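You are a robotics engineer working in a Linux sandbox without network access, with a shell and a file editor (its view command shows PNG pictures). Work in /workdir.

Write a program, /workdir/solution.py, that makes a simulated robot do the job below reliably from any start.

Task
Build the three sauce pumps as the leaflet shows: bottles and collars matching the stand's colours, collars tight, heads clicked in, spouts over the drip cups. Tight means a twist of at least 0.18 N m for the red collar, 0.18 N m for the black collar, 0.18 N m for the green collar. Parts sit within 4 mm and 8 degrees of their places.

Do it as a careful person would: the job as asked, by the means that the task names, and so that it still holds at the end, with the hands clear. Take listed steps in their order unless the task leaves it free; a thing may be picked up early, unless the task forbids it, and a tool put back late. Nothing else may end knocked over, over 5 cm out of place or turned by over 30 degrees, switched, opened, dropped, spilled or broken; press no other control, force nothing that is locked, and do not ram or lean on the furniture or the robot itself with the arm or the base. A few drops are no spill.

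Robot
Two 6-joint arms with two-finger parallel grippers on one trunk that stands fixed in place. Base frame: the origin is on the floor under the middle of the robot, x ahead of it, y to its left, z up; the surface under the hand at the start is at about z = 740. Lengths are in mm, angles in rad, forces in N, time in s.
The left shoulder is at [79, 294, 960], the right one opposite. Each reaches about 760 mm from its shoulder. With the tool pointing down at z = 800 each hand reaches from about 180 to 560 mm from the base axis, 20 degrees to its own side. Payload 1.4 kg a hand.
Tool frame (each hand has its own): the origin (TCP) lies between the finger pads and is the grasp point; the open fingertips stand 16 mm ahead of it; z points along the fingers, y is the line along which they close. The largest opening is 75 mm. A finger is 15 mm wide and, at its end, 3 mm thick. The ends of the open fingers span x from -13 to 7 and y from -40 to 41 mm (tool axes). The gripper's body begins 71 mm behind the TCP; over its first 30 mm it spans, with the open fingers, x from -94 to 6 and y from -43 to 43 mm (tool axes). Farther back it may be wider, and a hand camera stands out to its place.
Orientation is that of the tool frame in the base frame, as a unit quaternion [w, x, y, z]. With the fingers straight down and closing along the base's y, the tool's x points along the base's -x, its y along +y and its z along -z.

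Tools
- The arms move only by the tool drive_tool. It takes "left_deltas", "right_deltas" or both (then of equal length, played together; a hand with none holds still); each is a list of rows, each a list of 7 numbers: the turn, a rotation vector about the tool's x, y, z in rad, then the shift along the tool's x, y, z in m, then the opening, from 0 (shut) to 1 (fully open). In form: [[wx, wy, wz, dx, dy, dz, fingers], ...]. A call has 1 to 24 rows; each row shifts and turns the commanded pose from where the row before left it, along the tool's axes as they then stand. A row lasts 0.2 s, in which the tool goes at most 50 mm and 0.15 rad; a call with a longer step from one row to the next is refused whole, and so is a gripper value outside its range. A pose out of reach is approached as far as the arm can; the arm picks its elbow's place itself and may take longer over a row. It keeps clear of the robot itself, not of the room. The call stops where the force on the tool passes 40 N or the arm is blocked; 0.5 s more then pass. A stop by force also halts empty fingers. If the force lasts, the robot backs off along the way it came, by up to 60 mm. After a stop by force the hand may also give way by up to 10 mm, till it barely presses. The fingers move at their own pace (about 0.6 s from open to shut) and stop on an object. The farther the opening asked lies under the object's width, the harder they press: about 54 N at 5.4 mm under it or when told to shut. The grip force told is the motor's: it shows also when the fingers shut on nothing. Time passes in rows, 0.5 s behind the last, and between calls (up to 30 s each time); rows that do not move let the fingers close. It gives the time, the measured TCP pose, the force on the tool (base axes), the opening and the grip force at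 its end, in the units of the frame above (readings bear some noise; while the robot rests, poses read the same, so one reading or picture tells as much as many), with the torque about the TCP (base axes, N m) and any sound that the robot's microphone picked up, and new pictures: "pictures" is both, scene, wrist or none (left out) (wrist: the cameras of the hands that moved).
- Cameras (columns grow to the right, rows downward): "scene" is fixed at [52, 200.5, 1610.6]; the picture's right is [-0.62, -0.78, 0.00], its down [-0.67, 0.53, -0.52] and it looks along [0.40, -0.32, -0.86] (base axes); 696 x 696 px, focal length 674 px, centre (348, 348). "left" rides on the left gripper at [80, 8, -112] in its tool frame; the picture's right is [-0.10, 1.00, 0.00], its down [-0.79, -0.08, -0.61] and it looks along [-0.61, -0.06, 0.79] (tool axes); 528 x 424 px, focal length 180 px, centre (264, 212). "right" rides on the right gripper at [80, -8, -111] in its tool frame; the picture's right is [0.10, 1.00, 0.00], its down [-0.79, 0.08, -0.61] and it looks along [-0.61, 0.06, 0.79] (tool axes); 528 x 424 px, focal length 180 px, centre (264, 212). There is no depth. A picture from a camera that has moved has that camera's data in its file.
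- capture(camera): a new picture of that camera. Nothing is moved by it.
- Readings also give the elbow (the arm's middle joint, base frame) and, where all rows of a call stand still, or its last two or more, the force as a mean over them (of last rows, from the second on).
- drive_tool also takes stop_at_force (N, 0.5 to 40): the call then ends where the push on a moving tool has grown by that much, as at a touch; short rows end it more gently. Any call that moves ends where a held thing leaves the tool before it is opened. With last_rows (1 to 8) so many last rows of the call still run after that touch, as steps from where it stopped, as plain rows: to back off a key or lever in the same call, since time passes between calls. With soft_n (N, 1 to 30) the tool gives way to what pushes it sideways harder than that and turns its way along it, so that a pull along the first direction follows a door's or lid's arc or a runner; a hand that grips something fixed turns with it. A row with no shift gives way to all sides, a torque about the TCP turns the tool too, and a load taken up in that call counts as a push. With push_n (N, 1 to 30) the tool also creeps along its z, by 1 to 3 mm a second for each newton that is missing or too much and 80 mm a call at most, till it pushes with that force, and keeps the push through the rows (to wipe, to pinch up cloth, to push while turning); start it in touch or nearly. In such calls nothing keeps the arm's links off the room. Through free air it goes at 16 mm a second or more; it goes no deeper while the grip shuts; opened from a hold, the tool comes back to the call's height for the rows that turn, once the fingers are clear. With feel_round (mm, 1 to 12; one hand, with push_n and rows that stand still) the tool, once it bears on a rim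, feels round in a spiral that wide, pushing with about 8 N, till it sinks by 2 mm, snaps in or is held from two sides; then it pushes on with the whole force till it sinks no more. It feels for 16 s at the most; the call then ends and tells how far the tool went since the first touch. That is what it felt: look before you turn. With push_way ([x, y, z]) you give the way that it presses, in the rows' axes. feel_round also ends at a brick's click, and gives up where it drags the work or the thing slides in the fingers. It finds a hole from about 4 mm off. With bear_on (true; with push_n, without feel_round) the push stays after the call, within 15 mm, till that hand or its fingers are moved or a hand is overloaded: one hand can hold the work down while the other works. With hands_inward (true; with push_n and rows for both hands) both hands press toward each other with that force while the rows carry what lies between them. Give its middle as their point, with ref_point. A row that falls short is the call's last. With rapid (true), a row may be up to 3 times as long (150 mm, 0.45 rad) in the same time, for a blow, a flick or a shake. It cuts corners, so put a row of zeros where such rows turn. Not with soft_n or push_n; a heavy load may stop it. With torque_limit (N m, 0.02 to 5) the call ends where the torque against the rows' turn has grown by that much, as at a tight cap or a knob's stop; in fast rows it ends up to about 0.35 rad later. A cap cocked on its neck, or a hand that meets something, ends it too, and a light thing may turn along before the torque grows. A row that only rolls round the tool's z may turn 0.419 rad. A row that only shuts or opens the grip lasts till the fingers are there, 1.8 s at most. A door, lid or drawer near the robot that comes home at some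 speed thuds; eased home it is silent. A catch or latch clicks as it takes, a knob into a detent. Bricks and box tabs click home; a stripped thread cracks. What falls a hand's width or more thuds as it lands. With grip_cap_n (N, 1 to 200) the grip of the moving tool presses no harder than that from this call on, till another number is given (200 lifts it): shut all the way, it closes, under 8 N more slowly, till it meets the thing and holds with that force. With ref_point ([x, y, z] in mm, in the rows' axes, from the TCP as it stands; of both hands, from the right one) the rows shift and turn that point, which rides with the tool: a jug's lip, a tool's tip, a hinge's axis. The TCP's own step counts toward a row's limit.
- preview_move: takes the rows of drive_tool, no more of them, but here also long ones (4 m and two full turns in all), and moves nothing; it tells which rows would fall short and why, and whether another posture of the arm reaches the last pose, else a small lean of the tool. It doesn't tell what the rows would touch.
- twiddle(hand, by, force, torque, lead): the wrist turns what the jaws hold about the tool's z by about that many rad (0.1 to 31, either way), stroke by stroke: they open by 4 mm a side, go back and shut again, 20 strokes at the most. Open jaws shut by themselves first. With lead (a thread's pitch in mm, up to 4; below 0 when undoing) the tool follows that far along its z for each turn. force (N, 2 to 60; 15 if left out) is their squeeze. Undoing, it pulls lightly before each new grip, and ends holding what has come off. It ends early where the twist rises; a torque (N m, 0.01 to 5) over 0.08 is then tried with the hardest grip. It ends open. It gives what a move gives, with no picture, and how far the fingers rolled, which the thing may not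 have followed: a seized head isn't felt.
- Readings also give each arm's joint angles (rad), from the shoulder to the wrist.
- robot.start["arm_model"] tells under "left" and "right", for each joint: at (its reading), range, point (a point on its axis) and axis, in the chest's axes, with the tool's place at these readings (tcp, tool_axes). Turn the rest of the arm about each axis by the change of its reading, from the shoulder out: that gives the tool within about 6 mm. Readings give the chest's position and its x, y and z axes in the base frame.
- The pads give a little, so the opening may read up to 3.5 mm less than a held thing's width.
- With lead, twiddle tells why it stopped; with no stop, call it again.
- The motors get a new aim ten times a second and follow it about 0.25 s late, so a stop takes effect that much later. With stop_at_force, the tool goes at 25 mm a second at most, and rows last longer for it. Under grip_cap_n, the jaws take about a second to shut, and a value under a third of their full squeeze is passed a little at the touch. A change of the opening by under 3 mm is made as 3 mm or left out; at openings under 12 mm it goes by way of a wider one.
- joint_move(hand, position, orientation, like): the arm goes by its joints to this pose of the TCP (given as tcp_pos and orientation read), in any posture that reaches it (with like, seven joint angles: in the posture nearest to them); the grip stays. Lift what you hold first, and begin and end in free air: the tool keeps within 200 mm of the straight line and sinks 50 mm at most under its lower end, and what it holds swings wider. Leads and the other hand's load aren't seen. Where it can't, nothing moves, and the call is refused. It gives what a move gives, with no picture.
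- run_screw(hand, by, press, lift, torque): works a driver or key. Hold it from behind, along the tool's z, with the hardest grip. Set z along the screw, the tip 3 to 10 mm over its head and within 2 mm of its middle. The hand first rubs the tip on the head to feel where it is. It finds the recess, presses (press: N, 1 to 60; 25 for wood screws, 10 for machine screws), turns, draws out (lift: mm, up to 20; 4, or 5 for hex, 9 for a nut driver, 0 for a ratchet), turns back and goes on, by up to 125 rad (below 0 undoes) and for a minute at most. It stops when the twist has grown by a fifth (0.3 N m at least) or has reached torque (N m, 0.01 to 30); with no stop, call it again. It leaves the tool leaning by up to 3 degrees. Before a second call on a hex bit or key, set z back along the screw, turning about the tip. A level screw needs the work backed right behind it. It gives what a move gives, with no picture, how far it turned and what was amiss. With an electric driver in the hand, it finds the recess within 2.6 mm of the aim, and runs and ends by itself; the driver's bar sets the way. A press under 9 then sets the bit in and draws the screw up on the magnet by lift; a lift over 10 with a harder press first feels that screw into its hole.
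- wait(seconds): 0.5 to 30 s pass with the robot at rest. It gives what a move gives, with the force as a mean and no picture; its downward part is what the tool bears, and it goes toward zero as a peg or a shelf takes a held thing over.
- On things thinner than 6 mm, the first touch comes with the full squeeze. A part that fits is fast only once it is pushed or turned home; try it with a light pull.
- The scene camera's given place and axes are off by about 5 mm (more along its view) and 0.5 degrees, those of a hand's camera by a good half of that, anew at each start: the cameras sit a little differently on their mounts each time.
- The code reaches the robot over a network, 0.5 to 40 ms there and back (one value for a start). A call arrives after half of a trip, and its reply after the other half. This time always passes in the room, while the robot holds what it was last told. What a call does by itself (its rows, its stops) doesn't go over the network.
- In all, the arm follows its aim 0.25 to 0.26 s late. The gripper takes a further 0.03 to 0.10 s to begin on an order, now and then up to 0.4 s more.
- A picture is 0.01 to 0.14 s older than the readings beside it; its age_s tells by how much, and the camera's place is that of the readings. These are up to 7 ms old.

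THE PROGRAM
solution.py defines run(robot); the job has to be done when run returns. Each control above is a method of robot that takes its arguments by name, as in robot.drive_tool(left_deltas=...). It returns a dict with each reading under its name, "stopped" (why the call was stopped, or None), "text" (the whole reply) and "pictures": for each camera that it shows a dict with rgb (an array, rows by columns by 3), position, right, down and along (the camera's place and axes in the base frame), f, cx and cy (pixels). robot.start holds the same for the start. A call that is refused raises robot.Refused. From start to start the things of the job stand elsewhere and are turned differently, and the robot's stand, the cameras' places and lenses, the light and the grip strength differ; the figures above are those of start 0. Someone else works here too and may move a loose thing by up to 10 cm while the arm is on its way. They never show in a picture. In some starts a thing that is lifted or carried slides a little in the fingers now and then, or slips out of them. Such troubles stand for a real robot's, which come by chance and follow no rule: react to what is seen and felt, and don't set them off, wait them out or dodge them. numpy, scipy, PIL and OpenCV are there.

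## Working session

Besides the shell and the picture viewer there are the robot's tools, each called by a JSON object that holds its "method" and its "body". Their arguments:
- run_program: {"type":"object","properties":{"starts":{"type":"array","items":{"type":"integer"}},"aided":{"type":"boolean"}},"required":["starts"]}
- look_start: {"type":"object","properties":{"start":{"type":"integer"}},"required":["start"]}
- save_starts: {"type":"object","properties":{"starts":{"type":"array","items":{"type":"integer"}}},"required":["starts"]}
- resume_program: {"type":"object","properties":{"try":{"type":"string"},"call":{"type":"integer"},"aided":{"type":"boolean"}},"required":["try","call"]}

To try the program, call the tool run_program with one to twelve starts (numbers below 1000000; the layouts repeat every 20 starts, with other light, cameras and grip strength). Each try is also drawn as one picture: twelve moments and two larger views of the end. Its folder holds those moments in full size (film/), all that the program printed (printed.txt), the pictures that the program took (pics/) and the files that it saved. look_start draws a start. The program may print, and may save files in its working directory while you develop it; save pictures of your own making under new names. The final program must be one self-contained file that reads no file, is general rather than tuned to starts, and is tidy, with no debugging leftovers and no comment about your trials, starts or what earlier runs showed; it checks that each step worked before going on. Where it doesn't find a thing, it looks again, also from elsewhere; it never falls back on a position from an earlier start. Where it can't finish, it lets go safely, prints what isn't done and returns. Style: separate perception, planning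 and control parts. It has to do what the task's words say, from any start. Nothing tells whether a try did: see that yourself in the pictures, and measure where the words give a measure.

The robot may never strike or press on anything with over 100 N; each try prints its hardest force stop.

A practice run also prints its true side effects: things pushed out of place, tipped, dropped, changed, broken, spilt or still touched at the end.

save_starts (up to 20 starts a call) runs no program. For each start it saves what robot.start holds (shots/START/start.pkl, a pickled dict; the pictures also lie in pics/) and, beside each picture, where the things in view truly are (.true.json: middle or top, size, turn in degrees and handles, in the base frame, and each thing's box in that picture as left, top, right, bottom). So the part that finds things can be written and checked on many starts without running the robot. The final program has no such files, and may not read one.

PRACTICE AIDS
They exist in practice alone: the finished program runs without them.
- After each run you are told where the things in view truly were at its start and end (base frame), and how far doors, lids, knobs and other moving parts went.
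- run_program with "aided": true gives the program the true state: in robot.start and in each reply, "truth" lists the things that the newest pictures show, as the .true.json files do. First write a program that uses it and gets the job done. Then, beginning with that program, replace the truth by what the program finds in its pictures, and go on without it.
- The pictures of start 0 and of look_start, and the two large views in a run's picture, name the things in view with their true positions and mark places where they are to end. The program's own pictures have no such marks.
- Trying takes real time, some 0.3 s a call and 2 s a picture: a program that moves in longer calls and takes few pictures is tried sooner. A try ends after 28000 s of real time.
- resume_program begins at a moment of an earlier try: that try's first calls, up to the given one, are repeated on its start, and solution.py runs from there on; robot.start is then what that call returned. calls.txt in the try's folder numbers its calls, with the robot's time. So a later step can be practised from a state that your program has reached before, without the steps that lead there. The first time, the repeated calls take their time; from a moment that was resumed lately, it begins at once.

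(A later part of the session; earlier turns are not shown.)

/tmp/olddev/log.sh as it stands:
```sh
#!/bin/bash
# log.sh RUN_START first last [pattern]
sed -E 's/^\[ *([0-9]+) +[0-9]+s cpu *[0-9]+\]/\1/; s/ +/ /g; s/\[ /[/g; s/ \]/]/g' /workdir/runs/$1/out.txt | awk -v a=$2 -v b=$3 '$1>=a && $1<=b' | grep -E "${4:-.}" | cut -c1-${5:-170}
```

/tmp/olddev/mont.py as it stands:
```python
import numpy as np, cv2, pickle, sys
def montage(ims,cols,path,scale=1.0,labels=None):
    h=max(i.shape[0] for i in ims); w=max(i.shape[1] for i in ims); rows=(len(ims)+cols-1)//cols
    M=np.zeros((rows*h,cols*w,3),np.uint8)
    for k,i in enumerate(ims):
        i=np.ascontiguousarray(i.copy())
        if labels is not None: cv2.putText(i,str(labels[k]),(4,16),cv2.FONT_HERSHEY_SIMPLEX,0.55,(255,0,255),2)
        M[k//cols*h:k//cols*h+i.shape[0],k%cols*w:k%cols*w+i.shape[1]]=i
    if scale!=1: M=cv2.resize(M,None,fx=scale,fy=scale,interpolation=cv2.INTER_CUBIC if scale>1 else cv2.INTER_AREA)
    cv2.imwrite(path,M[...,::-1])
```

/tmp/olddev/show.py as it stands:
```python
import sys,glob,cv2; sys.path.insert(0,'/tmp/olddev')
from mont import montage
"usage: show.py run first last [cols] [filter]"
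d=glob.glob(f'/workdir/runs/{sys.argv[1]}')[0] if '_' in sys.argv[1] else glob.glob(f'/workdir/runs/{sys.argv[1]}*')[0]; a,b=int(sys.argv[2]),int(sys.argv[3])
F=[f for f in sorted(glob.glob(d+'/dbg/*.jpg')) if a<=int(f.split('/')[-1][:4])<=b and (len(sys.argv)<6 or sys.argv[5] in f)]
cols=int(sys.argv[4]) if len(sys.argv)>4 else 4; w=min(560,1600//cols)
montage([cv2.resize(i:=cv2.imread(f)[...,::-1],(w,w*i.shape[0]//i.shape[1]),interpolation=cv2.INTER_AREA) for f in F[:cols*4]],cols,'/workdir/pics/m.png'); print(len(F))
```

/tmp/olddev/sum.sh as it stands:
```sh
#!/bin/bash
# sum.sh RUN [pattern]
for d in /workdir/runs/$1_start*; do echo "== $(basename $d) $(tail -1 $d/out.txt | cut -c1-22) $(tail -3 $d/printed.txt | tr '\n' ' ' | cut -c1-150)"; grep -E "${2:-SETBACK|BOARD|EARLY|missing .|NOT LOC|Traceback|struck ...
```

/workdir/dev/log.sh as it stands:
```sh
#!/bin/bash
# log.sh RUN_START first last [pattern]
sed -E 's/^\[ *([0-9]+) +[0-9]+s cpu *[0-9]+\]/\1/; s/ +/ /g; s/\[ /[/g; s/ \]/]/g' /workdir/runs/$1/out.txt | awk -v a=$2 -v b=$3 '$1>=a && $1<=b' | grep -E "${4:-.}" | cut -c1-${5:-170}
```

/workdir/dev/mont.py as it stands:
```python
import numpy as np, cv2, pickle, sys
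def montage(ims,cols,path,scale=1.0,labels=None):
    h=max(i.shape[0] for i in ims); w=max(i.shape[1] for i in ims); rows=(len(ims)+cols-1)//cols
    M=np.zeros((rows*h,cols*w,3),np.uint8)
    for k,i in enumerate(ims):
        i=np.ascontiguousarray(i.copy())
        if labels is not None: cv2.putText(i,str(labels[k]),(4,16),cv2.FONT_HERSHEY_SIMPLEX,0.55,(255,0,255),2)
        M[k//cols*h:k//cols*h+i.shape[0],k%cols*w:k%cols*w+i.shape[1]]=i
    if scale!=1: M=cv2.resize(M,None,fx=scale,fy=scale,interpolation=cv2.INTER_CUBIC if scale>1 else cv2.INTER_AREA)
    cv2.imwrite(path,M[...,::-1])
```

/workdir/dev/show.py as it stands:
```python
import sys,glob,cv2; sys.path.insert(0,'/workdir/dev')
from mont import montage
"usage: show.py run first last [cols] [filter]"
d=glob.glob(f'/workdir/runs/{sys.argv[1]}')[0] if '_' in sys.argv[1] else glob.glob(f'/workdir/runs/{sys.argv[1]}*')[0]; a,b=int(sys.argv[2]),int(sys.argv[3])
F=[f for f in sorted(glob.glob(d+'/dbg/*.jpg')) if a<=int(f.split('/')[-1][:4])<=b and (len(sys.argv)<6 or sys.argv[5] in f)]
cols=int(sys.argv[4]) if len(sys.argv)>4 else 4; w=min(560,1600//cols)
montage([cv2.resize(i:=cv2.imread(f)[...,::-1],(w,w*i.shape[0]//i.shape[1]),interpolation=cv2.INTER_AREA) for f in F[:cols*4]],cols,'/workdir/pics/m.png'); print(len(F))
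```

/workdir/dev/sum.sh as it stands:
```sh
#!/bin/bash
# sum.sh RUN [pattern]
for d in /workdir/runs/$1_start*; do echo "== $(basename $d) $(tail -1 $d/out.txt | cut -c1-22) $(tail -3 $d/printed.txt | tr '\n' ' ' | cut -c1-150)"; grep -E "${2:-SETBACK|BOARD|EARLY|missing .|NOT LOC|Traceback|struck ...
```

{"method": "run_program", "body": {"starts": [143,157,149,142,144,146,152,153,154,155,150,140], "aided": true}}

```text
start 143: the program ran to its end; ended at 1699 s after 1436 calls; force stops 0; side effects: none; picture: runs/047_start143/film.png
truly, at the start (base frame, mm): red bottle middle [625.0, 155.0, 802.0], turned 170.0 degrees; pump tube middle [447.0, -322.0, 762.0], turned -45.0 degrees; spring middle [460.0, -86.0, 768.0], turned 123.0 degrees; drip cup middle [358.0, -3.0, 750.0], turned 156.0 degrees; black bottle middle [742.0, 306.0, 792.0], turned 162.0 degrees; pump tube middle [726.0, -140.0, 751.0], turned -167.0 degrees; spring middle [718.0, -286.0, 758.0], turned 101.0 degrees; drip cup middle [397.0, 79.0, 760.0], turned -151.0 degrees; green bottle middle [476.0, 309.0, 802.0], turned -175.0 degrees; pump tube middle [700.0, -349.0, 758.0], turned -147.0 degrees; spring middle [415.0, -408.0, 758.0], turned -30.0 degrees; drip cup middle [539.0, 123.0, 760.0], turned -171.0 degrees; red collar middle [366.0, 175.0, 754.0], turned 61.0 degrees; pump head middle [397.0, -145.0, 757.0], turned -124.0 degrees; black collar middle [581.0, 237.0, 758.0], turned 144.0 degrees; pump head middle [467.0, -241.0, 760.0], turned -121.0 degrees
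truly, at the end (base frame, mm): red bottle middle [600.0, 37.0, 810.0], turned -180.0 degrees; pump tube middle [600.0, -43.0, 828.0], turned 93.0 degrees; spring middle [600.0, 37.0, 882.0], turned -159.0 degrees; drip cup middle [533.0, -123.0, 768.0], turned 63.0 degrees; black bottle middle [600.0, -43.0, 810.0], turned 90.0 degrees; pump tube middle [599.0, 37.0, 828.0], turned 166.0 degrees; spring middle [601.0, -122.0, 882.0], turned -164.0 degrees; drip cup middle [533.0, -43.0, 768.0], turned 160.0 degrees; green bottle middle [600.0, -123.0, 810.0], turned -180.0 degrees; pump tube middle [601.0, -123.0, 828.0], turned 121.0 degrees; spring middle [600.0, -44.0, 882.0], turned 20.0 degrees; drip cup middle [534.0, 37.0, 768.0], turned 176.0 degrees; red collar middle [600.0, 37.0, 858.0], turned 164.0 degrees; pump head middle [570.0, 36.0, 897.0], turned -89.0 degrees; black collar middle [600.0, -43.0, 858.0], turned -79.0 degrees; pump head middle [571.0, -122.0, 897.0], turned -91.0 degrees
All three pumps are built.

start 157: the program ran to its end; ended at 1575 s after 1225 calls; force stops 0; side effects: none; picture: runs/047_start157/film.png
truly, at the start (base frame, mm): red bottle middle [566.0, 72.0, 802.0], turned -176.0 degrees; pump tube middle [419.0, -365.0, 762.0], turned -91.0 degrees; spring middle [596.0, -402.0, 768.0], turned -120.0 degrees; drip cup middle [259.0, -77.0, 754.0], turned 32.0 degrees; black bottle middle [588.0, -58.0, 802.0], turned -100.0 degrees; pump tube middle [593.0, -163.0, 762.0], turned 145.0 degrees; spring middle [510.0, -333.0, 768.0], turned 83.0 degrees; drip cup middle [294.0, 40.0, 760.0], turned -78.0 degrees; green bottle middle [442.0, 197.0, 802.0], turned 110.0 degrees; pump tube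 middle [605.0, -484.0, 800.0], turned 32.0 degrees; spring middle [402.0, -531.0, 758.0], turned 85.0 degrees; drip cup middle [303.0, 117.0, 760.0], turned -141.0 degrees; red collar middle [380.0, 40.0, 758.0], turned -90.0 degrees; pump head middle [329.0, -169.0, 760.0], turned 162.0 degrees; black collar middle [380.0, 113.0, 758.0], turned -90.0 degrees; pump head middle [335.0, -289.0, 760.0], turned 140.0 degrees
truly, at the end (base frame, mm): red bottle middle [499.0, -64.0, 810.0], turned 180.0 degrees; pump tube middle [499.0, -64.0, 828.0], turned 96.0 degrees; spring middle [499.0, -224.0, 882.0], turned -6.0 degrees; drip cup middle [432.0, -224.0, 768.0], turned 160.0 degrees; black bottle middle [498.0, -145.0, 810.0], turned -90.0 degrees; pump tube middle [499.0, -224.0, 828.0], turned 27.0 degrees; spring middle [498.0, -146.0, 882.0], turned -34.0 degrees; drip cup middle [432.0, -145.0, 768.0], turned 60.0 degrees; green bottle middle [499.0, -224.0, 810.0], turned 90.0 degrees; pump tube middle [498.0, -146.0, 828.0], turned -3.0 degrees; spring middle [500.0, -64.0, 882.0], turned -56.0 degrees; drip cup middle [432.0, -64.0, 768.0], turned 37.0 degrees; red collar middle [499.0, -64.0, 858.0], turned -132.0 degrees; pump head middle [469.0, -145.0, 897.0], turned -91.0 degrees; black collar middle [498.0, -145.0, 858.0], turned 52.0 degrees; pump head middle [470.0, -62.0, 897.0], turned -92.0 degrees
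All three pumps are built.

start 149: the program ran to its end; ended at 1395 s after 1073 calls; force stops 0; side effects: none; picture: runs/047_start149/film.png
truly, at the start (base frame, mm): red bottle middle [309.0, 218.0, 802.0], turned -170.0 degrees; pump tube middle [607.0, -148.0, 755.0], turned 167.0 degrees; spring middle [494.0, -359.0, 768.0], turned -141.0 degrees; drip cup middle [581.0, -3.0, 760.0], turned -76.0 degrees; black bottle middle [468.0, 224.0, 802.0], turned -26.0 degrees; pump tube middle [513.0, -260.0, 765.0], turned 15.0 degrees; spring middle [289.0, -380.0, 768.0], turned 172.0 degrees; drip cup middle [519.0, 102.0, 760.0], turned -113.0 degrees; green bottle middle [554.0, 252.0, 802.0], turned 13.0 degrees; pump tube middle [601.0, -375.0, 755.0], turned 45.0 degrees; spring middle [493.0, -475.0, 758.0], turned -55.0 degrees; drip cup middle [323.0, -53.0, 760.0], turned -131.0 degrees; red collar middle [446.0, 120.0, 758.0], turned -152.0 degrees; pump head middle [341.0, -349.0, 760.0], turned 64.0 degrees; black collar middle [312.0, 137.0, 758.0], turned -36.0 degrees; pump head middle [312.0, -170.0, 759.0], turned -177.0 degrees
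truly, at the end (base frame, mm): red bottle middle [495.0, -10.0, 810.0], turned -90.0 degrees; pump tube middle [496.0, -90.0, 828.0], turned -166.0 degrees; spring middle [496.0, -90.0, 882.0], turned -130.0 degrees; drip cup middle [429.0, -10.0, 768.0], turned -69.0 degrees; black bottle middle [496.0, -89.0, 810.0], turned -90.0 degrees; pump tube middle [495.0, -11.0, 828.0], turned 24.0 degrees; spring middle [496.0, -12.0, 882.0], turned 59.0 degrees; drip cup middle [429.0, -90.0, 768.0], turned -104.0 degrees; green bottle middle [496.0, -169.0, 810.0], turned -90.0 degrees; pump tube middle [496.0, -170.0, 828.0], turned 65.0 degrees; spring middle [496.0, -170.0, 882.0], turned -40.0 degrees; drip cup middle [429.0, -170.0, 768.0], turned 68.0 degrees; red collar middle [495.0, -10.0, 858.0], turned -16.0 degrees; pump head middle [466.0, -13.0, 897.0], turned -88.0 degrees; black collar middle [496.0, -89.0, 858.0], turned 114.0 degrees; pump head middle [467.0, -89.0, 897.0], turned -92.0 degrees
All three pumps are built.

start 142: the program ran to its end; ended at 1331 s after 1049 calls; force stops 0; side effects: none; picture: runs/047_start142/film.png
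truly, at the start (base frame, mm): red bottle middle [466.0, 60.0, 802.0], turned 15.0 degrees; pump tube middle [524.0, -357.0, 761.0], turned 112.0 degrees; spring middle [481.0, -297.0, 768.0], turned -173.0 degrees; drip cup middle [275.0, -116.0, 758.0], turned -102.0 degrees; black bottle middle [579.0, -11.0, 802.0], turned 94.0 degrees; pump tube middle [312.0, -391.0, 762.0], turned 28.0 degrees; spring middle [565.0, -246.0, 768.0], turned -33.0 degrees; drip cup middle [295.0, -22.0, 760.0], turned -147.0 degrees; green bottle middle [547.0, 108.0, 802.0], turned 175.0 degrees; pump tube middle [565.0, -450.0, 816.0], turned -90.0 degrees; spring middle [368.0, -535.0, 758.0], turned 135.0 degrees; drip cup middle [263.0, 63.0, 755.0], turned 157.0 degrees; red collar middle [380.0, 40.0, 758.0], turned -90.0 degrees; pump head middle [400.0, -330.0, 760.0], turned -96.0 degrees; black collar middle [317.0, 164.0, 758.0], turned 12.0 degrees; pump head middle [316.0, -237.0, 760.0], turned 91.0 degrees
truly, at the end (base frame, mm): red bottle middle [495.0, -59.0, 810.0], turned 0.0 degrees; pump tube middle [495.0, -220.0, 828.0], turned 71.0 degrees; drip cup middle [429.0, -140.0, 768.0], turned -88.0 degrees; black bottle middle [496.0, -139.0, 810.0], turned 90.0 degrees; pump tube middle [496.0, -60.0, 828.0], turned 86.0 degrees; spring middle [496.0, -220.0, 882.0], turned -78.0 degrees; drip cup middle [429.0, -60.0, 768.0], turned -117.0 degrees; green bottle middle [495.0, -220.0, 810.0], turned 89.0 degrees; pump tube middle [496.0, -140.0, 828.0], turned 173.0 degrees; drip cup middle [430.0, -220.0, 768.0], turned -113.0 degrees; red collar middle [495.0, -59.0, 858.0], turned -152.0 degrees; pump head middle [467.0, -140.0, 897.0], turned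 -90.0 degrees; black collar middle [496.0, -139.0, 858.0], turned 84.0 degrees; pump head middle [467.0, -59.0, 897.0], turned -90.0 degrees; green collar middle [495.0, -220.0, 858.0], turned 15.0 degrees; pump head middle [466.0, -219.0, 897.0], turned -92.0 degrees
All three pumps are built.

start 144: the program ran to its end; ended at 1382 s after 1166 calls; force stops 0; side effects: none; picture: runs/047_start144/film.png
truly, at the start (base frame, mm): red bottle middle [478.0, 79.0, 802.0], turned -90.0 degrees; pump tube middle [641.0, -292.0, 752.0], turned -157.0 degrees; spring middle [498.0, -299.0, 768.0], turned 34.0 degrees; drip cup middle [259.0, -123.0, 750.0], turned 154.0 degrees; black bottle middle [562.0, 43.0, 802.0], turned -28.0 degrees; pump tube middle [520.0, -380.0, 762.0], turned 41.0 degrees; spring middle [363.0, -294.0, 768.0], turned -147.0 degrees; drip cup middle [273.0, 40.0, 757.0], turned -103.0 degrees; green bottle middle [673.0, 142.0, 767.0], turned 5.0 degrees; pump tube middle [443.0, -442.0, 762.0], turned 175.0 degrees; spring middle [350.0, -471.0, 768.0], turned 52.0 degrees; drip cup middle [500.0, 193.0, 760.0], turned -150.0 degrees; red collar middle [349.0, 16.0, 758.0], turned -89.0 degrees; pump head middle [302.0, -247.0, 760.0], turned 110.0 degrees; black collar middle [412.0, 191.0, 758.0], turned 174.0 degrees; pump head middle [332.0, -368.0, 760.0], turned -111.0 degrees
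truly, at the end (base frame, mm): red bottle middle [496.0, -59.0, 810.0], turned 0.0 degrees; pump tube middle [495.0, -220.0, 828.0], turned -36.0 degrees; spring middle [496.0, -221.0, 882.0], turned 48.0 degrees; drip cup middle [430.0, -140.0, 768.0], turned -68.0 degrees; black bottle middle [496.0, -139.0, 810.0], turned -90.0 degrees; pump tube middle [496.0, -140.0, 828.0], turned 39.0 degrees; spring middle [496.0, -140.0, 882.0], turned -112.0 degrees; drip cup middle [429.0, -220.0, 768.0], turned 12.0 degrees; green bottle middle [495.0, -220.0, 810.0], turned 90.0 degrees; pump tube middle [497.0, -59.0, 828.0], turned 127.0 degrees; spring middle [497.0, -58.0, 882.0], turned 83.0 degrees; drip cup middle [429.0, -60.0, 768.0], turned 110.0 degrees; red collar middle [496.0, -59.0, 858.0], turned -154.0 degrees; pump head middle [467.0, -58.0, 897.0], turned -91.0 degrees; black collar middle [496.0, -139.0, 858.0], turned -108.0 degrees; pump head middle [466.0, -221.0, 897.0], turned -90.0 degrees
All three pumps are built.

start 146: the program ran to its end; ended at 1683 s after 1348 calls; force stops 0; side effects: none; picture: runs/047_start146/film.png
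truly, at the start (base frame, mm): red bottle middle [523.0, 59.0, 802.0], turned 139.0 degrees; pump tube middle [529.0, -278.0, 761.0], turned 55.0 degrees; spring middle [441.0, -303.0, 768.0], turned 111.0 degrees; drip cup middle [634.0, -85.0, 760.0], turned -45.0 degrees; black bottle middle [610.0, 60.0, 802.0], turned -90.0 degrees; pump tube middle [556.0, -391.0, 762.0], turned 103.0 degrees; spring middle [681.0, -418.0, 758.0], turned 24.0 degrees; drip cup middle [354.0, 24.0, 760.0], turned 11.0 degrees; green bottle middle [723.0, 155.0, 767.0], turned 179.0 degrees; pump tube middle [596.0, -517.0, 755.0], turned 56.0 degrees; spring middle [417.0, -494.0, 768.0], turned -130.0 degrees; drip cup middle [339.0, -119.0, 760.0], turned -48.0 degrees; red collar middle [573.0, 205.0, 758.0], turned 97.0 degrees; pump head middle [638.0, -245.0, 760.0], turned -82.0 degrees; black collar middle [320.0, 139.0, 755.0], turned -116.0 degrees; pump head middle [338.0, -197.0, 754.0], turned 106.0 degrees
truly, at the end (base frame, mm): red bottle middle [547.0, -64.0, 810.0], turned 90.0 degrees; pump tube middle [547.0, -64.0, 828.0], turned -42.0 degrees; spring middle [547.0, -143.0, 882.0], turned 92.0 degrees; drip cup middle [481.0, -65.0, 768.0], turned -90.0 degrees; black bottle middle [547.0, -144.0, 810.0], turned -90.0 degrees; pump tube middle [547.0, -143.0, 828.0], turned 156.0 degrees; spring middle [547.0, -224.0, 882.0], turned 19.0 degrees; drip cup middle [480.0, -145.0, 768.0], turned -179.0 degrees; green bottle middle [546.0, -224.0, 810.0], turned -2.0 degrees; pump tube middle [546.0, -225.0, 828.0], turned -68.0 degrees; spring middle [547.0, -64.0, 882.0], turned 136.0 degrees; drip cup middle [480.0, -225.0, 768.0], turned -177.0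 degrees; red collar middle [547.0, -64.0, 858.0], turned -131.0 degrees; pump head middle [517.0, -224.0, 897.0], turned -92.0 degrees; black collar middle [547.0, -144.0, 858.0], turned -83.0 degrees; pump head middle [518.0, -64.0, 897.0], turned -91.0 degrees
All three pumps are built.

start 152: the program ran to its end; ended at 1306 s after 1029 calls; force stops 0; side effects: none; picture: runs/047_start152/film.png
truly, at the start (base frame, mm): red bottle middle [517.0, 65.0, 802.0], turned 2.0 degrees; pump tube middle [384.0, -270.0, 762.0], turned 169.0 degrees; spring middle [412.0, -367.0, 768.0], turned 125.0 degrees; drip cup middle [635.0, 56.0, 760.0], turned -117.0 degrees; black bottle middle [635.0, -68.0, 802.0], turned -98.0 degrees; pump tube middle [634.0, -228.0, 760.0], turned -54.0 degrees; spring middle [455.0, -321.0, 768.0], turned -36.0 degrees; drip cup middle [365.0, -2.0, 760.0], turned -90.0 degrees; green bottle middle [626.0, 147.0, 802.0], turned 57.0 degrees; pump tube middle [615.0, -450.0, 816.0], turned -90.0 degrees; spring middle [554.0, -484.0, 768.0], turned -61.0 degrees; drip cup middle [317.0, 145.0, 756.0], turned -29.0 degrees; red collar middle [419.0, 85.0, 758.0], turned -157.0 degrees; pump head middle [568.0, -400.0, 760.0], turned -87.0 degrees; black collar middle [305.0, 7.0, 748.0], turned -104.0 degrees; pump head middle [345.0, -355.0, 755.0], turned -140.0 degrees
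truly, at the end (base frame, mm): red bottle middle [547.0, -60.0, 810.0], turned 0.0 degrees; pump tube middle [547.0, -140.0, 828.0], turned 164.0 degrees; spring middle [546.0, -60.0, 882.0], turned 3.0 degrees; drip cup middle [480.0, -60.0, 768.0], turned 177.0 degrees; black bottle middle [546.0, -139.0, 810.0], turned -90.0 degrees; pump tube middle [545.0, -60.0, 828.0], turned -29.0 degrees; spring middle [547.0, -140.0, 882.0], turned -160.0 degrees; drip cup middle [480.0, -140.0, 768.0], turned -72.0 degrees; green bottle middle [547.0, -221.0, 810.0], turned 0.0 degrees; pump tube middle [547.0, -221.0, 828.0], turned -42.0 degrees; spring middle [547.0, -221.0, 882.0], turned -171.0 degrees; drip cup middle [480.0, -220.0, 768.0], turned 127.0 degrees; red collar middle [547.0, -60.0, 858.0], turned -143.0 degrees; pump head middle [516.0, -60.0, 897.0], turned -90.0 degrees; black collar middle [546.0, -139.0, 858.0], turned -32.0 degrees; pump head middle [517.0, -220.0, 897.0], turned -91.0 degrees
All three pumps are built.

start 153: the program ran to its end; ended at 1270 s after 1125 calls; force stops 0; side effects: none; picture: runs/047_start153/film.png
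truly, at the start (base frame, mm): red bottle middle [607.0, -10.0, 802.0], turned -97.0 degrees; pump tube middle [640.0, -204.0, 758.0], turned -34.0 degrees; spring middle [408.0, -286.0, 768.0], turned 145.0 degrees; drip cup middle [318.0, -99.0, 756.0], turned 109.0 degrees; black bottle middle [667.0, 137.0, 799.0], turned -129.0 degrees; pump tube middle [577.0, -435.0, 762.0], turned -125.0 degrees; spring middle [563.0, -340.0, 768.0], turned 178.0 degrees; drip cup middle [393.0, -18.0, 760.0], turned -81.0 degrees; green bottle middle [564.0, 133.0, 802.0], turned -102.0 degrees; pump tube middle [630.0, -549.0, 760.0], turned 97.0 degrees; spring middle [496.0, -590.0, 758.0], turned -15.0 degrees; drip cup middle [323.0, 160.0, 758.0], turned 71.0 degrees; red collar middle [304.0, 36.0, 748.0], turned -75.0 degrees; pump head middle [375.0, -375.0, 760.0], turned 136.0 degrees; black collar middle [478.0, 68.0, 758.0], turned -128.0 degrees; pump head middle [337.0, -219.0, 754.0], turned -154.0 degrees
truly, at the end (base frame, mm): red bottle middle [546.0, -109.0, 810.0], turned -90.0 degrees; pump tube middle [545.0, -109.0, 828.0], turned 26.0 degrees; spring middle [545.0, -109.0, 882.0], turned 123.0 degrees; drip cup middle [480.0, -190.0, 768.0], turned -99.0 degrees; black bottle middle [545.0, -190.0, 810.0], turned -180.0 degrees; pump tube middle [546.0, -190.0, 828.0], turned 161.0 degrees; drip cup middle [479.0, -110.0, 768.0], turned -72.0 degrees; green bottle middle [546.0, -269.0, 810.0], turned -180.0 degrees; pump tube middle [546.0, -269.0, 828.0], turned 100.0 degrees; spring middle [546.0, -190.0, 882.0], turned 49.0 degrees; drip cup middle [479.0, -270.0, 768.0], turned -57.0 degrees; red collar middle [546.0, -109.0, 858.0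], turned 6.0 degrees; pump head middle [517.0, -268.0, 897.0], turned -91.0 degrees; black collar middle [545.0, -190.0, 858.0], turned 17.0 degrees; pump head middle [517.0, -190.0, 897.0], turned -90.0 degrees; green collar middle [546.0, -269.0, 858.0], turned -63.0 degrees
All three pumps are built.

start 154: the program ran to its end; ended at 1318 s after 1097 calls; force stops 0; side effects: none; picture: runs/047_start154/film.png
truly, at the start (base frame, mm): red bottle middle [520.0, 116.0, 802.0], turned 149.0 degrees; pump tube middle [399.0, -319.0, 762.0], turned -176.0 degrees; spring middle [620.0, -205.0, 768.0], turned 34.0 degrees; drip cup middle [520.0, -26.0, 760.0], turned 85.0 degrees; black bottle middle [623.0, -21.0, 802.0], turned 169.0 degrees; pump tube middle [440.0, -367.0, 762.0], turned 116.0 degrees; spring middle [661.0, -459.0, 758.0], turned 114.0 degrees; drip cup middle [341.0, 141.0, 760.0], turned 86.0 degrees; green bottle middle [642.0, 87.0, 802.0], turned -92.0 degrees; pump tube middle [615.0, -500.0, 816.0], turned -90.0 degrees; spring middle [479.0, -503.0, 768.0], turned 24.0 degrees; drip cup middle [362.0, -150.0, 760.0], turned -9.0 degrees; red collar middle [384.0, -53.0, 758.0], turned 116.0 degrees; pump head middle [322.0, -392.0, 755.0], turned 140.0 degrees; black collar middle [390.0, 69.0, 758.0], turned -10.0 degrees; pump head middle [440.0, -415.0, 760.0], turned 12.0 degrees
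truly, at the end (base frame, mm): red bottle middle [548.0, -113.0, 810.0], turned 90.0 degrees; pump tube middle [548.0, -113.0, 828.0], turned 21.0 degrees; spring middle [549.0, -194.0, 882.0], turned 40.0 degrees; drip cup middle [481.0, -113.0, 768.0], turned 79.0 degrees; black bottle middle [548.0, -195.0, 810.0], turned 180.0 degrees; pump tube middle [546.0, -274.0, 828.0], turned 143.0 degrees; spring middle [547.0, -274.0, 882.0], turned -156.0 degrees; drip cup middle [480.0, -273.0, 768.0], turned -104.0 degrees; green bottle middle [547.0, -273.0, 810.0], turned 179.0 degrees; pump tube middle [548.0, -194.0, 828.0], turned -104.0 degrees; spring middle [548.0, -113.0, 882.0], turned 71.0 degrees; drip cup middle [481.0, -193.0, 768.0], turned -130.0 degrees; red collar middle [548.0, -113.0, 858.0], turned -94.0 degrees; pump head middle [517.0, -273.0, 897.0], turned -90.0 degrees; black collar middle [548.0, -195.0, 858.0], turned -97.0 degrees; pump head middle [519.0, -112.0, 897.0], turned -92.0 degrees
All three pumps are built.

start 155: the program ran to its end; ended at 1707 s after 1270 calls; force stops 0; side effects: none; picture: runs/047_start155/film.png
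truly, at the start (base frame, mm): red bottle middle [548.0, 156.0, 802.0], turned 59.0 degrees; pump tube middle [346.0, -277.0, 762.0], turned 112.0 degrees; spring middle [385.0, -356.0, 768.0], turned 54.0 degrees; drip cup middle [257.0, -123.0, 750.0], turned -129.0 degrees; black bottle middle [424.0, 99.0, 802.0], turned 28.0 degrees; pump tube middle [565.0, -395.0, 816.0], turned -90.0 degrees; spring middle [611.0, -409.0, 758.0], turned -177.0 degrees; drip cup middle [341.0, 16.0, 760.0], turned -26.0 degrees; green bottle middle [638.0, 201.0, 792.0], turned 170.0 degrees; pump tube middle [565.0, -450.0, 816.0], turned -90.0 degrees; spring middle [362.0, -486.0, 768.0], turned 73.0 degrees; drip cup middle [259.0, 66.0, 750.0], turned 15.0 degrees; red collar middle [300.0, 141.0, 758.0], turned 37.0 degrees; pump head middle [322.0, -199.0, 760.0], turned 170.0 degrees; black collar middle [463.0, 201.0, 758.0], turned -60.0 degrees; pump head middle [485.0, -316.0, 760.0], turned -38.0 degrees
truly, at the end (base frame, mm): red bottle middle [500.0, -65.0, 810.0], turned 89.0 degrees; pump tube middle [499.0, -64.0, 828.0], turned 47.0 degrees; spring middle [474.0, -104.0, 765.0], turned 86.0 degrees; drip cup middle [432.0, -223.0, 768.0], turned 11.0 degrees; black bottle middle [498.0, -145.0, 810.0], turned -1.0 degrees; pump tube middle [497.0, -146.0, 828.0], turned -65.0 degrees; spring middle [497.0, -225.0, 882.0], turned -151.0 degrees; green bottle middle [497.0, -225.0, 810.0], turned 89.0 degrees; pump tube middle [497.0, -225.0, 828.0], turned -81.0 degrees; spring middle [499.0, -65.0, 882.0], turned -62.0 degrees; drip cup middle [433.0, -144.0, 768.0], turned 164.0 degrees; red collar middle [500.0, -65.0, 858.0], turned 172.0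 degrees; pump head middle [470.0, -64.0, 897.0], turned -92.0 degrees; black collar middle [498.0, -145.0, 858.0], turned 49.0 degrees; pump head middle [468.0, -226.0, 897.0], turned -89.0 degrees; green collar middle [497.0, -225.0, 858.0], turned -32.0 degrees
Not done: the spring of the black pump.
Not done: the head of the black pump.

start 150: the program ran to its end; ended at 1485 s after 1108 calls; force stops 0; side effects: none; picture: runs/047_start150/film.png
truly, at the start (base frame, mm): red bottle middle [465.0, 10.0, 802.0], turned -90.0 degrees; pump tube middle [422.0, -411.0, 761.0], turned -151.0 degrees; spring middle [446.0, -509.0, 768.0], turned 54.0 degrees; drip cup middle [265.0, -204.0, 755.0], turned 175.0 degrees; black bottle middle [566.0, -15.0, 802.0], turned -85.0 degrees; pump tube middle [609.0, -315.0, 758.0], turned 20.0 degrees; spring middle [364.0, -375.0, 768.0], turned -82.0 degrees; drip cup middle [582.0, -212.0, 760.0], turned 161.0 degrees; green bottle middle [638.0, 79.0, 792.0], turned -32.0 degrees; pump tube middle [599.0, -579.0, 758.0], turned -164.0 degrees; spring middle [506.0, -618.0, 758.0], turned 105.0 degrees; drip cup middle [272.0, -52.0, 757.0], turned -138.0 degrees; red collar middle [493.0, -55.0, 758.0], turned 180.0 degrees; pump head middle [313.0, -312.0, 760.0], turned -112.0 degrees; black collar middle [349.0, 106.0, 758.0], turned -90.0 degrees; pump head middle [339.0, -449.0, 760.0], turned -65.0 degrees
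truly, at the end (base frame, mm): red bottle middle [496.0, -159.0, 810.0], turned -90.0 degrees; pump tube middle [496.0, -160.0, 828.0], turned 23.0 degrees; spring middle [497.0, -239.0, 882.0], turned 87.0 degrees; drip cup middle [429.0, -320.0, 768.0], turned 7.0 degrees; black bottle middle [496.0, -239.0, 810.0], turned 0.0 degrees; pump tube middle [496.0, -239.0, 828.0], turned -56.0 degrees; spring middle [496.0, -160.0, 882.0], turned -97.0 degrees; drip cup middle [429.0, -160.0, 768.0], turned 122.0 degrees; green bottle middle [495.0, -320.0, 810.0], turned 90.0 degrees; pump tube middle [495.0, -320.0, 828.0], turned 151.0 degrees; drip cup middle [429.0, -240.0, 768.0], turned -64.0 degrees; red collar middle [496.0, -159.0, 858.0], turned 179.0 degrees; pump head middle [467.0, -239.0, 897.0], turned -91.0 degrees; black collar middle [496.0, -239.0, 858.0], turned 26.0 degrees; pump head middle [466.0, -320.0, 897.0], turned -90.0 degrees; green collar middle [495.0, -320.0, 858.0], turned -122.0 degrees
/workdir/snap/28024927/l_skills.py:224: RuntimeWarning: invalid value encountered in arccos
  P('STROKE', arm.name, np.degrees([angle, stroke.angle, np.arccos(-stroke.grip[2, 2])]))  #dbg
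All three pumps are built.

start 140: the program ran to its end; ended at 1338 s after 1125 calls; force stops 0; side effects: none; picture: runs/047_start140/film.png
truly, at the start (base frame, mm): red bottle middle [504.0, 114.0, 802.0], turned 72.0 degrees; pump tube middle [582.0, -368.0, 765.0], turned 13.0 degrees; spring middle [673.0, -444.0, 758.0], turned 175.0 degrees; drip cup middle [320.0, -197.0, 756.0], turned 167.0 degrees; black bottle middle [608.0, 36.0, 802.0], turned 72.0 degrees; pump tube middle [410.0, -356.0, 762.0], turned -51.0 degrees; spring middle [672.0, -324.0, 747.0], turned -90.0 degrees; drip cup middle [469.0, 10.0, 760.0], turned 178.0 degrees; green bottle middle [610.0, 115.0, 802.0], turned -90.0 degrees; pump tube middle [615.0, -500.0, 816.0], turned -90.0 degrees; spring middle [471.0, -542.0, 768.0], turned -133.0 degrees; drip cup middle [365.0, 26.0, 760.0], turned -90.0 degrees; red collar middle [359.0, 131.0, 758.0], turned -92.0 degrees; pump head middle [377.0, -428.0, 760.0], turned -178.0 degrees; black collar middle [301.0, -17.0, 748.0], turned 26.0 degrees; pump head middle [383.0, -271.0, 760.0], turned 85.0 degrees
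truly, at the end (base frame, mm): red bottle middle [549.0, -113.0, 810.0], turned -1.0 degrees; pump tube middle [547.0, -273.0, 828.0], turned 9.0 degrees; spring middle [547.0, -273.0, 882.0], turned -81.0 degrees; drip cup middle [481.0, -273.0, 768.0], turned -30.0 degrees; black bottle middle [548.0, -192.0, 810.0], turned -1.0 degrees; pump tube middle [549.0, -113.0, 828.0], turned 32.0 degrees; spring middle [548.0, -193.0, 882.0], turned 89.0 degrees; drip cup middle [482.0, -113.0, 768.0], turned 170.0 degrees; green bottle middle [547.0, -273.0, 810.0], turned 180.0 degrees; pump tube middle [548.0, -193.0, 828.0], turned -18.0 degrees; spring middle [549.0, -113.0, 882.0], turned 136.0 degrees; drip cup middle [481.0, -192.0, 768.0], turned 76.0 degrees; red collar middle [549.0, -113.0, 858.0], turned -103.0 degrees; pump head middle [517.0, -273.0, 897.0], turned -90.0 degrees; black collar middle [548.0, -192.0, 858.0], turned 78.0 degrees; pump head middle [519.0, -191.0, 897.0], turned -93.0 degrees
All three pumps are built.
```

```bash
cd /workdir
dev/sum.sh 047 "SETBACK|towed|heard: thud" 150; dev/log.sh 047_start157 0 1400 "tow|eased|BOARD" 120 | head -70
```

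```text
== 047_start140 [1125  1338s cpu 149]  All three pumps are built. 
58 SETBACK no way for the spring None
58 SETBACK no way for the spring None
769 towed [-0. 0. 4.62 31.5 8.86 -0. ]
783 SETBACK the fingers have missed the spring [ 232.11 -223.53 25.19]
831 towed [ 0. 0. 9.59 63.31 22.44 -0. ]
968 towed [ 0. 0. 0.66 -1.69 3. -0. ]
== 047_start142 [1049  1331s cpu 139]  All three pumps are built. 
111 SETBACK the drip cup does not sit right [-9.48 -0.19 19.65]
491 SETBACK the black collar is not where it was [-122.97 303.55 8.25]
708 SETBACK the spring is not where it was [ -72.69 -396.02 7.96]
870 SETBACK the head is not clicked in with its spout over the cup None
== 047_start143 [1436  1699s cpu 224]  All three pumps are built. 
209 towed [-0. 0. 6.8 46.19 8.67 -0. ]
318 SETBACK the green bottle is not where it was [-62.36 352.18 51.5 ]
478 SETBACK the tube is not where it was [ 242.13 -278.87 9.14]
1034 SETBACK the spring does not go in None
1134 SETBACK the spring does not go in None
1212 towed [-0. 0. -0. -3.68 3.74 -0. ]
1264 SETBACK the head is not clicked in with its spout over the cup None
1283 SETBACK the head is not clicked in with its spout over the cup None
== 047_start144 [1166  1382s cpu 145]  All three pumps are built. 
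172 SETBACK the green bottle is not where it was [236.05 281.88 16.96]
392 SETBACK out of reach None
978 SETBACK the spring does not go in None
== 047_start146 [1348  1683s cpu 238]  All three pumps are built. 
569 SETBACK the black collar is not where it was [-171.42 278.46 6.37]
968 towed [-0. 0. 4.44 30.87 8.61 -0. ]
1036 towed [-0. 0. 0.28 -0.57 4.57 -0. ]
1125 SETBACK the head does not go in None
1174 SETBACK the head is not clicked in with its spout over the cup None
1224 SETBACK out of reach None
1322 SETBACK the head is not clicked in with its spout over the cup None
== 047_start149 [1073  1395s cpu 256]  All three pumps are built. 
304 SETBACK out of reach None
544 SETBACK the black collar is not where it was [-128.02 226.93 8.17]
833 SETBACK the spring is not where it was [ 53.23 -384.4 7.97]
== 047_start150 [1108  1486s cpu 215]  /workdir/snap/28024927/l_skills.py:224: RuntimeWarning: invalid value encountered in arccos   P('STROKE', arm.name, np.degrees([angle, stroke.angle, n
241 SETBACK the green bottle does not go in None
421 SETBACK the fingers have missed the tube [ 127.26 -287.42 27.1 ]
726 SETBACK the red collar is not where it was [ 53.26 185.04 8.24]
== 047_start152 [1029  1306s cpu 152]  All three pumps are built. 
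876 SETBACK the head is not clicked in with its spout over the cup None
905 SETBACK the fingers have missed the head [-178.37 -206.31 15.41]
930 SETBACK the way to the head is blocked [-142.91 -216.36 4.06]
== 047_start153 [1125  1270s cpu 128]  All three pumps are built. 
838 SETBACK the spring does not go in None
1009 SETBACK the head does not go in None
== 047_start154 [1097  1318s cpu 149]  All three pumps are built. 
773 towed [-0. 0. 6.16 43.97 12.57 -0. ]
844 towed [-0. 0. 0.48 -0.7 3.87 -0. ]
== 047_start155 [1270  1707s cpu 212]  Not done: the spring of the black pump. Not done: the head of the black pump. 
746 SETBACK the spring does not go in None
790 SETBACK the spring does not sit right [ 55.14 -0.53 131.9 ]
829 towed [ 0. 0. 3.42 23.4 6.83 0. ]
896 towed [ 0. 0. 0.23 -0.67 3.16 0. ]
989 towed [ 0. 0. 11.13 71.1 26.37 0. ]
989 SETBACK no way for the spring None
989 SETBACK no spring can be taken [266.23 287.77 -3.18]
1009 SETBACK no spring can be taken [266.82 287.35 -3.98]
1024 SETBACK no spring can be taken [265.71 287.81 -3.41]
1098 SETBACK no spring is to be seen None
1108 SETBACK the fingers have missed the head [ 10.22 -175.1 25.81]
1264 towed [ 0. 0. 0.84 -3.64 3.52 0. ]
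== 047_start157 [1225  1575s cpu 253]  All three pumps are built. 
347 SETBACK the tube has left the hand [-27.78 312.92 36.42]
850 towed [-0. -0. 7.29 48.65 15.01 0. ]
929 towed [-0. -0. 0.43 -2.87 4.08 0. ]
1020 SETBACK the head does not go in None
1071 SETBACK the head is not where it was [ 47.93 -401.91 31.9 ]
1106 SETBACK out of reach None
347 drive_tool {} |  stopped in row 1 (left hand): the held thing left the tool; the commanded pose is now the measured one
828 tow [-105.93 0. 0.] [-0.48 0.23 1.47]
830 tow [-105.93 0. 0.] [10.4 -0.8 -0.5]
832 BOARD MOVED [-0. 0. -0.25 -1.47 -0.4 -0.] 0.5 0.74
832 tow [-103.36 -0.22 -0.] [12.6 0.4 0.]
834 BOARD MOVED [-0. 0. -0.83 -5.76 -1.46 0.] 0.16 0.72
834 tow [-93.9 -0.72 -0.] [15. -0.3 -1.4]
836 BOARD MOVED [-0. 0. -1.39 -9.39 -2.73 -0.] 0.1 0.71
836 tow [-78.35 -0.92 -0.] [10.9 0.7 -1.2]
838 BOARD MOVED [0. 0. -1.3 -9.06 -2.08 -0.] 0.12 0.71
838 tow [-63.49 -1.25 -0.] [9.3 -1. -3.4]
840 BOARD MOVED [0. 0. -1.03 -7.15 -1.49 -0.] 0.15 0.72
840 tow [-51.76 -1.44 -0.] [8.9 -2. -4.1]
842 BOARD MOVED [0. 0. -1.43 -9.74 -1.51 -0.] 0.12 0.71
842 tow [-35.63 -1.89 -0.] [7.2 -1.3 -4.9]
844 BOARD MOVED [0. 0. -1.06 -7.13 -1.71 -0.] 0.14 0.72
844 tow [-23.76 -1.39 0.] [10.9 -1.1 -6.5]
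845 eased [2.11 1.81 -2.64]
850 towed [-0. -0. 7.29 48.65 15.01 0.]
901 tow [81.32 12.04 0.] [2.18 -1.1 1.79]
903 tow [81.32 12.04 0.] [-10.2 0.3 2.8]
905 tow [81.32 12.04 0.] [-13.5 0.4 0.1]
907 BOARD MOVED [0. 0. 0.61 4.64 0.7 -0.] 0.22 0.73
907 tow [74.08 10.97 0.] [-14.8 0.8 -0.2]
909 BOARD MOVED [0. 0. 1.18 9.23 1.28 -0.] 0.14 0.71
909 tow [59.78 9.22 0.] [-12.5 -0.3 -1.]
911 BOARD MOVED [0. 0. 1.09 8.28 1.06 -0.] 0.16 0.73
911 tow [46.82 7.98 0.] [-15.6 0.3 -2.9]
913 BOARD MOVED [0. 0. 1.15 8.75 0.86 -0.] 0.16 0.73
913 tow [33.08 7.2 0.] [-15.4 1.6 -4.4]
915 BOARD MOVED [0. 0. 1. 7.39 0.43 -0.] 0.17 0.72
915 tow [21.37 7.05 0.] [-12.9 -2.4 -4.2]
917 BOARD MOVED [0. 0. 1.14 8.95 2.53 -0.] 0.11 0.73
917 tow [7.45 5.11 0.] [-12.7 -1.7 -8.8]
919 BOARD MOVED [-0. 0. 0.26 1.96 0.44 -0.] 0.42 0.74
919 tow [4.36 4.82 0.] [-11.2 -3.2 -5.5]
921 tow [4.36 4.82 0.] [-18.5 -2.9 -4.1]
923 BOARD MOVED [-0. 0. 0.43 3.42 1.33 0.] 0.22 0.74
923 tow [-0.95 3.79 0.] [-16.5 -3. -1.6]
924 eased [-2.28 -5.39 -3.17]
929 towed [-0. -0. 0.43 -2.87 4.08 0.]
```

View /workdir/runs/047_start155/film.png

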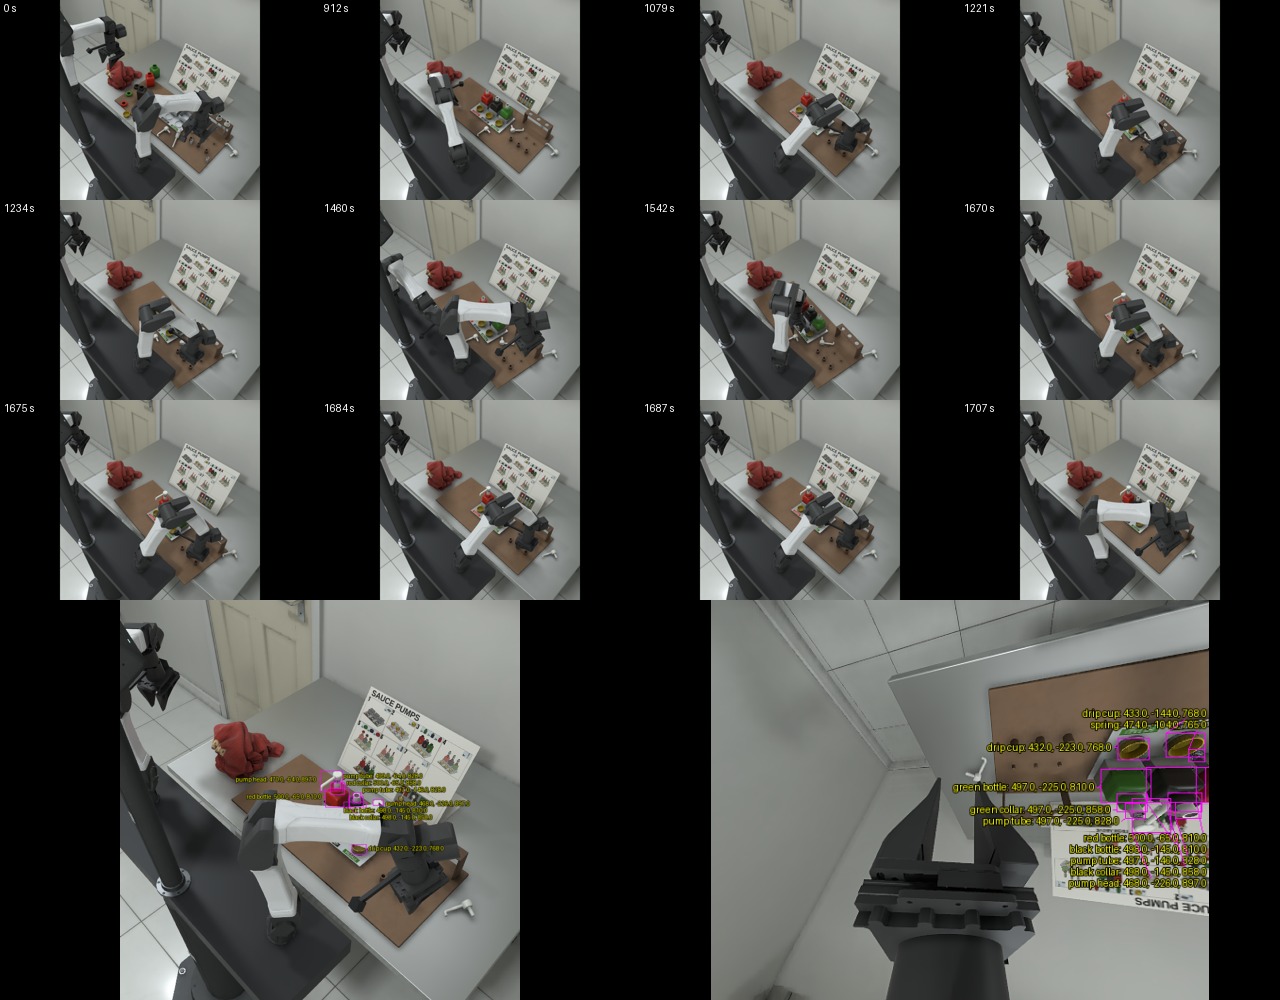

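```bash
cd /workdir && dev/log.sh 047_start155 660 792 "" 170 | grep -v " look\| steer\| miss \| seated" | head -90; python dev/show.py 047_start155 755 790 5
```

```text
662 refit spring [-4.79 1.54 -0.01 -0.71 -0.99 0.97] 33 0.86
662 truth | true-est [0.39 0.98 -0.65] tilt 0 (est 5) yaw 54.0 age 0
662 room 5.8 5.85
665 refit spring [-0.68 2.54 -0.2 -0.38 -0.42 -1.07] 36 0.74
665 at grip [-0.34 2.51 -0.2 1.32 0.72 -2.27] [0.4 -0.7 1.7]
668 shut 12.6 13.7 25.1
669 in hand spring [0. -0.04 0. -0.36 -0.05 -0.24]
671 slip? 9 0.52 11 0.84 3.36
671 PLAN leave spring [-60.73 -223.34 60.24] 1.65 r(54,2,160 w14 tilt20)
674 slip? 9 0.28 12 0.51 2.35
685 sink 8 4.54 [1.83 1.67 3.96]
685 ENTERED -1.21 of 16.0 from [0.38 0.53 5.69] | true-est [0.48 -2.37 2.89] tilt 7 (est 1) yaw -48.0 age 1
686 on rim at [0.57 -3.2 1.13]
686 slip? 8 0.28 12 0.77 4.19
686 depth says -0.23
692 sink 7 3.51 [1.52 1.32 4.22]
692 ENTERED -0.46 of 16.0 from [0.09 1.55 3.92] | true-est [1.19 -2.44 2.64] tilt 7 (est 1) yaw -48.0 age 1
693 on rim at [0.62 -0.84 0.55]
693 slip? 9 0.2 13 0.6 5.67
703 sink 7 3.27 [2.14 2.1 4.09]
703 ENTERED -0.49 of 16.0 from [-0.81 3.18 3.69] | true-est [-0.49 -1.76 1.61] tilt 7 (est 1) yaw -48.0 age 1
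704 on rim at [-0.54 -0.88 0.5]
704 slip? 9 0.38 12 0.82 5.72
714 sink 7 3.34 [1.7 1.63 3.68]
714 ENTERED -0.49 of 16.0 from [0.17 1.92 3.77] | true-est [-0.68 -1.08 2.61] tilt 7 (est 1) yaw -49.0 age 1
715 on rim at [-0.18 -1.37 0.68]
715 slip? 10 0.32 13 0.77 5.51
721 sink 7 3.69 [2.88 2.73 3.6]
721 ENTERED -0.48 of 16.0 from [0.02 2.79 4.11] | true-est [-1.12 -1.37 1.62] tilt 7 (est 1) yaw -49.0 age 1
722 on rim at [0.25 -0.54 0.55]
722 slip? 8 0.18 14 0.57 7.03
732 sink 7 3.88 [1.08 0.94 3.15]
732 ENTERED 0.56 of 16.0 from [-0.31 3.12 3.27] | true-est [-1.62 -0.11 2.66] tilt 8 (est 1) yaw -50.0 age 1
733 on rim at [0.11 1.51 -0.26]
733 slip? 9 0.14 13 0.41 5.82
735 PLAN leave spring [53.56 2.21 177.79] 0.07 r(-95,182,38 w14 tilt20)
737 slip? 11 0.43 10 0.9 3.58
740 sink 6 3.7 [-1.9 -2.72 4.18]
746 refit spring [0.06 0.03 -0.01 1.66 -1.81 -0.17] 51 0.77
746 SETBACK the spring does not go in None
747 TASK spring black place
747 PLAN take spring [-89.69 179.17 17.83] 2.24 r(-94,183,37 w14 tilt40) r(55,-6,159 w14 tilt40)
751 refit spring [-0.13 -0.05 -0. -0.26 0.21 0.07] 54 0.83
751 truth | true-est [-0.05 -0.38 0.1] tilt 0 (est 0) yaw -37.0 age 0
751 room 6.0 6.0
754 refit spring [-2.78 -2.31 0. 0.86 -0.84 0.08] 33 0.93
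754 at grip [-2.44 -2.13 -0.09 1.32 0.9 -0.03] [0.2 0.8 1.5]
757 shut 12.6 13.7 26.8
758 in hand spring [-0.09 0.54 -0.08 -0.85 0.23 -0.58]
760 slip? 15 0.62 13 0.88 2.4
760 PLAN leave spring [-88.34 178.93 60.85] 1.68 r(54,-5,158 w14 tilt39)
763 slip? 13 0.38 16 0.88 9.07
763 in hand spring [0.07 -3.46 0.06 -11.91 -0.04 4.51]
763 in hand spring [0.03 -0.43 0.03 -0.62 0.08 -0.47]
763 PLAN leave spring [55.19 -4.89 162.04] 0.46 r(55,1,163 w14 tilt43)
765 slip? 13 0.09 16 0.75 5.89
765 in hand spring [-0.14 -4.08 -0.14 -6.54 0.47 2.27]
765 in hand spring [-0.08 -0.44 -0.09 -0.06 -0. -0.05]
765 PLAN leave spring [54.8 -5.21 160.38] 0.51 r(55,2,170 w14 tilt47)
767 slip? 11 0.11 13 0.69 7.44
778 sink 8 22.47 [0.41 0.05 2.22]
778 ENTERED 17.79 of 22.0 from [0.14 0.71 4.69] | true-est [-0.15 -2.84 16.89] tilt 9 (est 0) yaw -50.0 age 45
779 sink 4 -0.03 [1.52 0.03 3.56]
779 DOWN 17.79 of 22.0
785 track tube [0.03 -1.08 0.18] 79 0.46
785 mouth black [38.59]
790 track tube [-0.02 0.1 -0.61] 218 0.43
790 mouth black [43.25 48.63]
790 SETBACK the spring does not sit right [55.14 -0.53 131.9]
11
```

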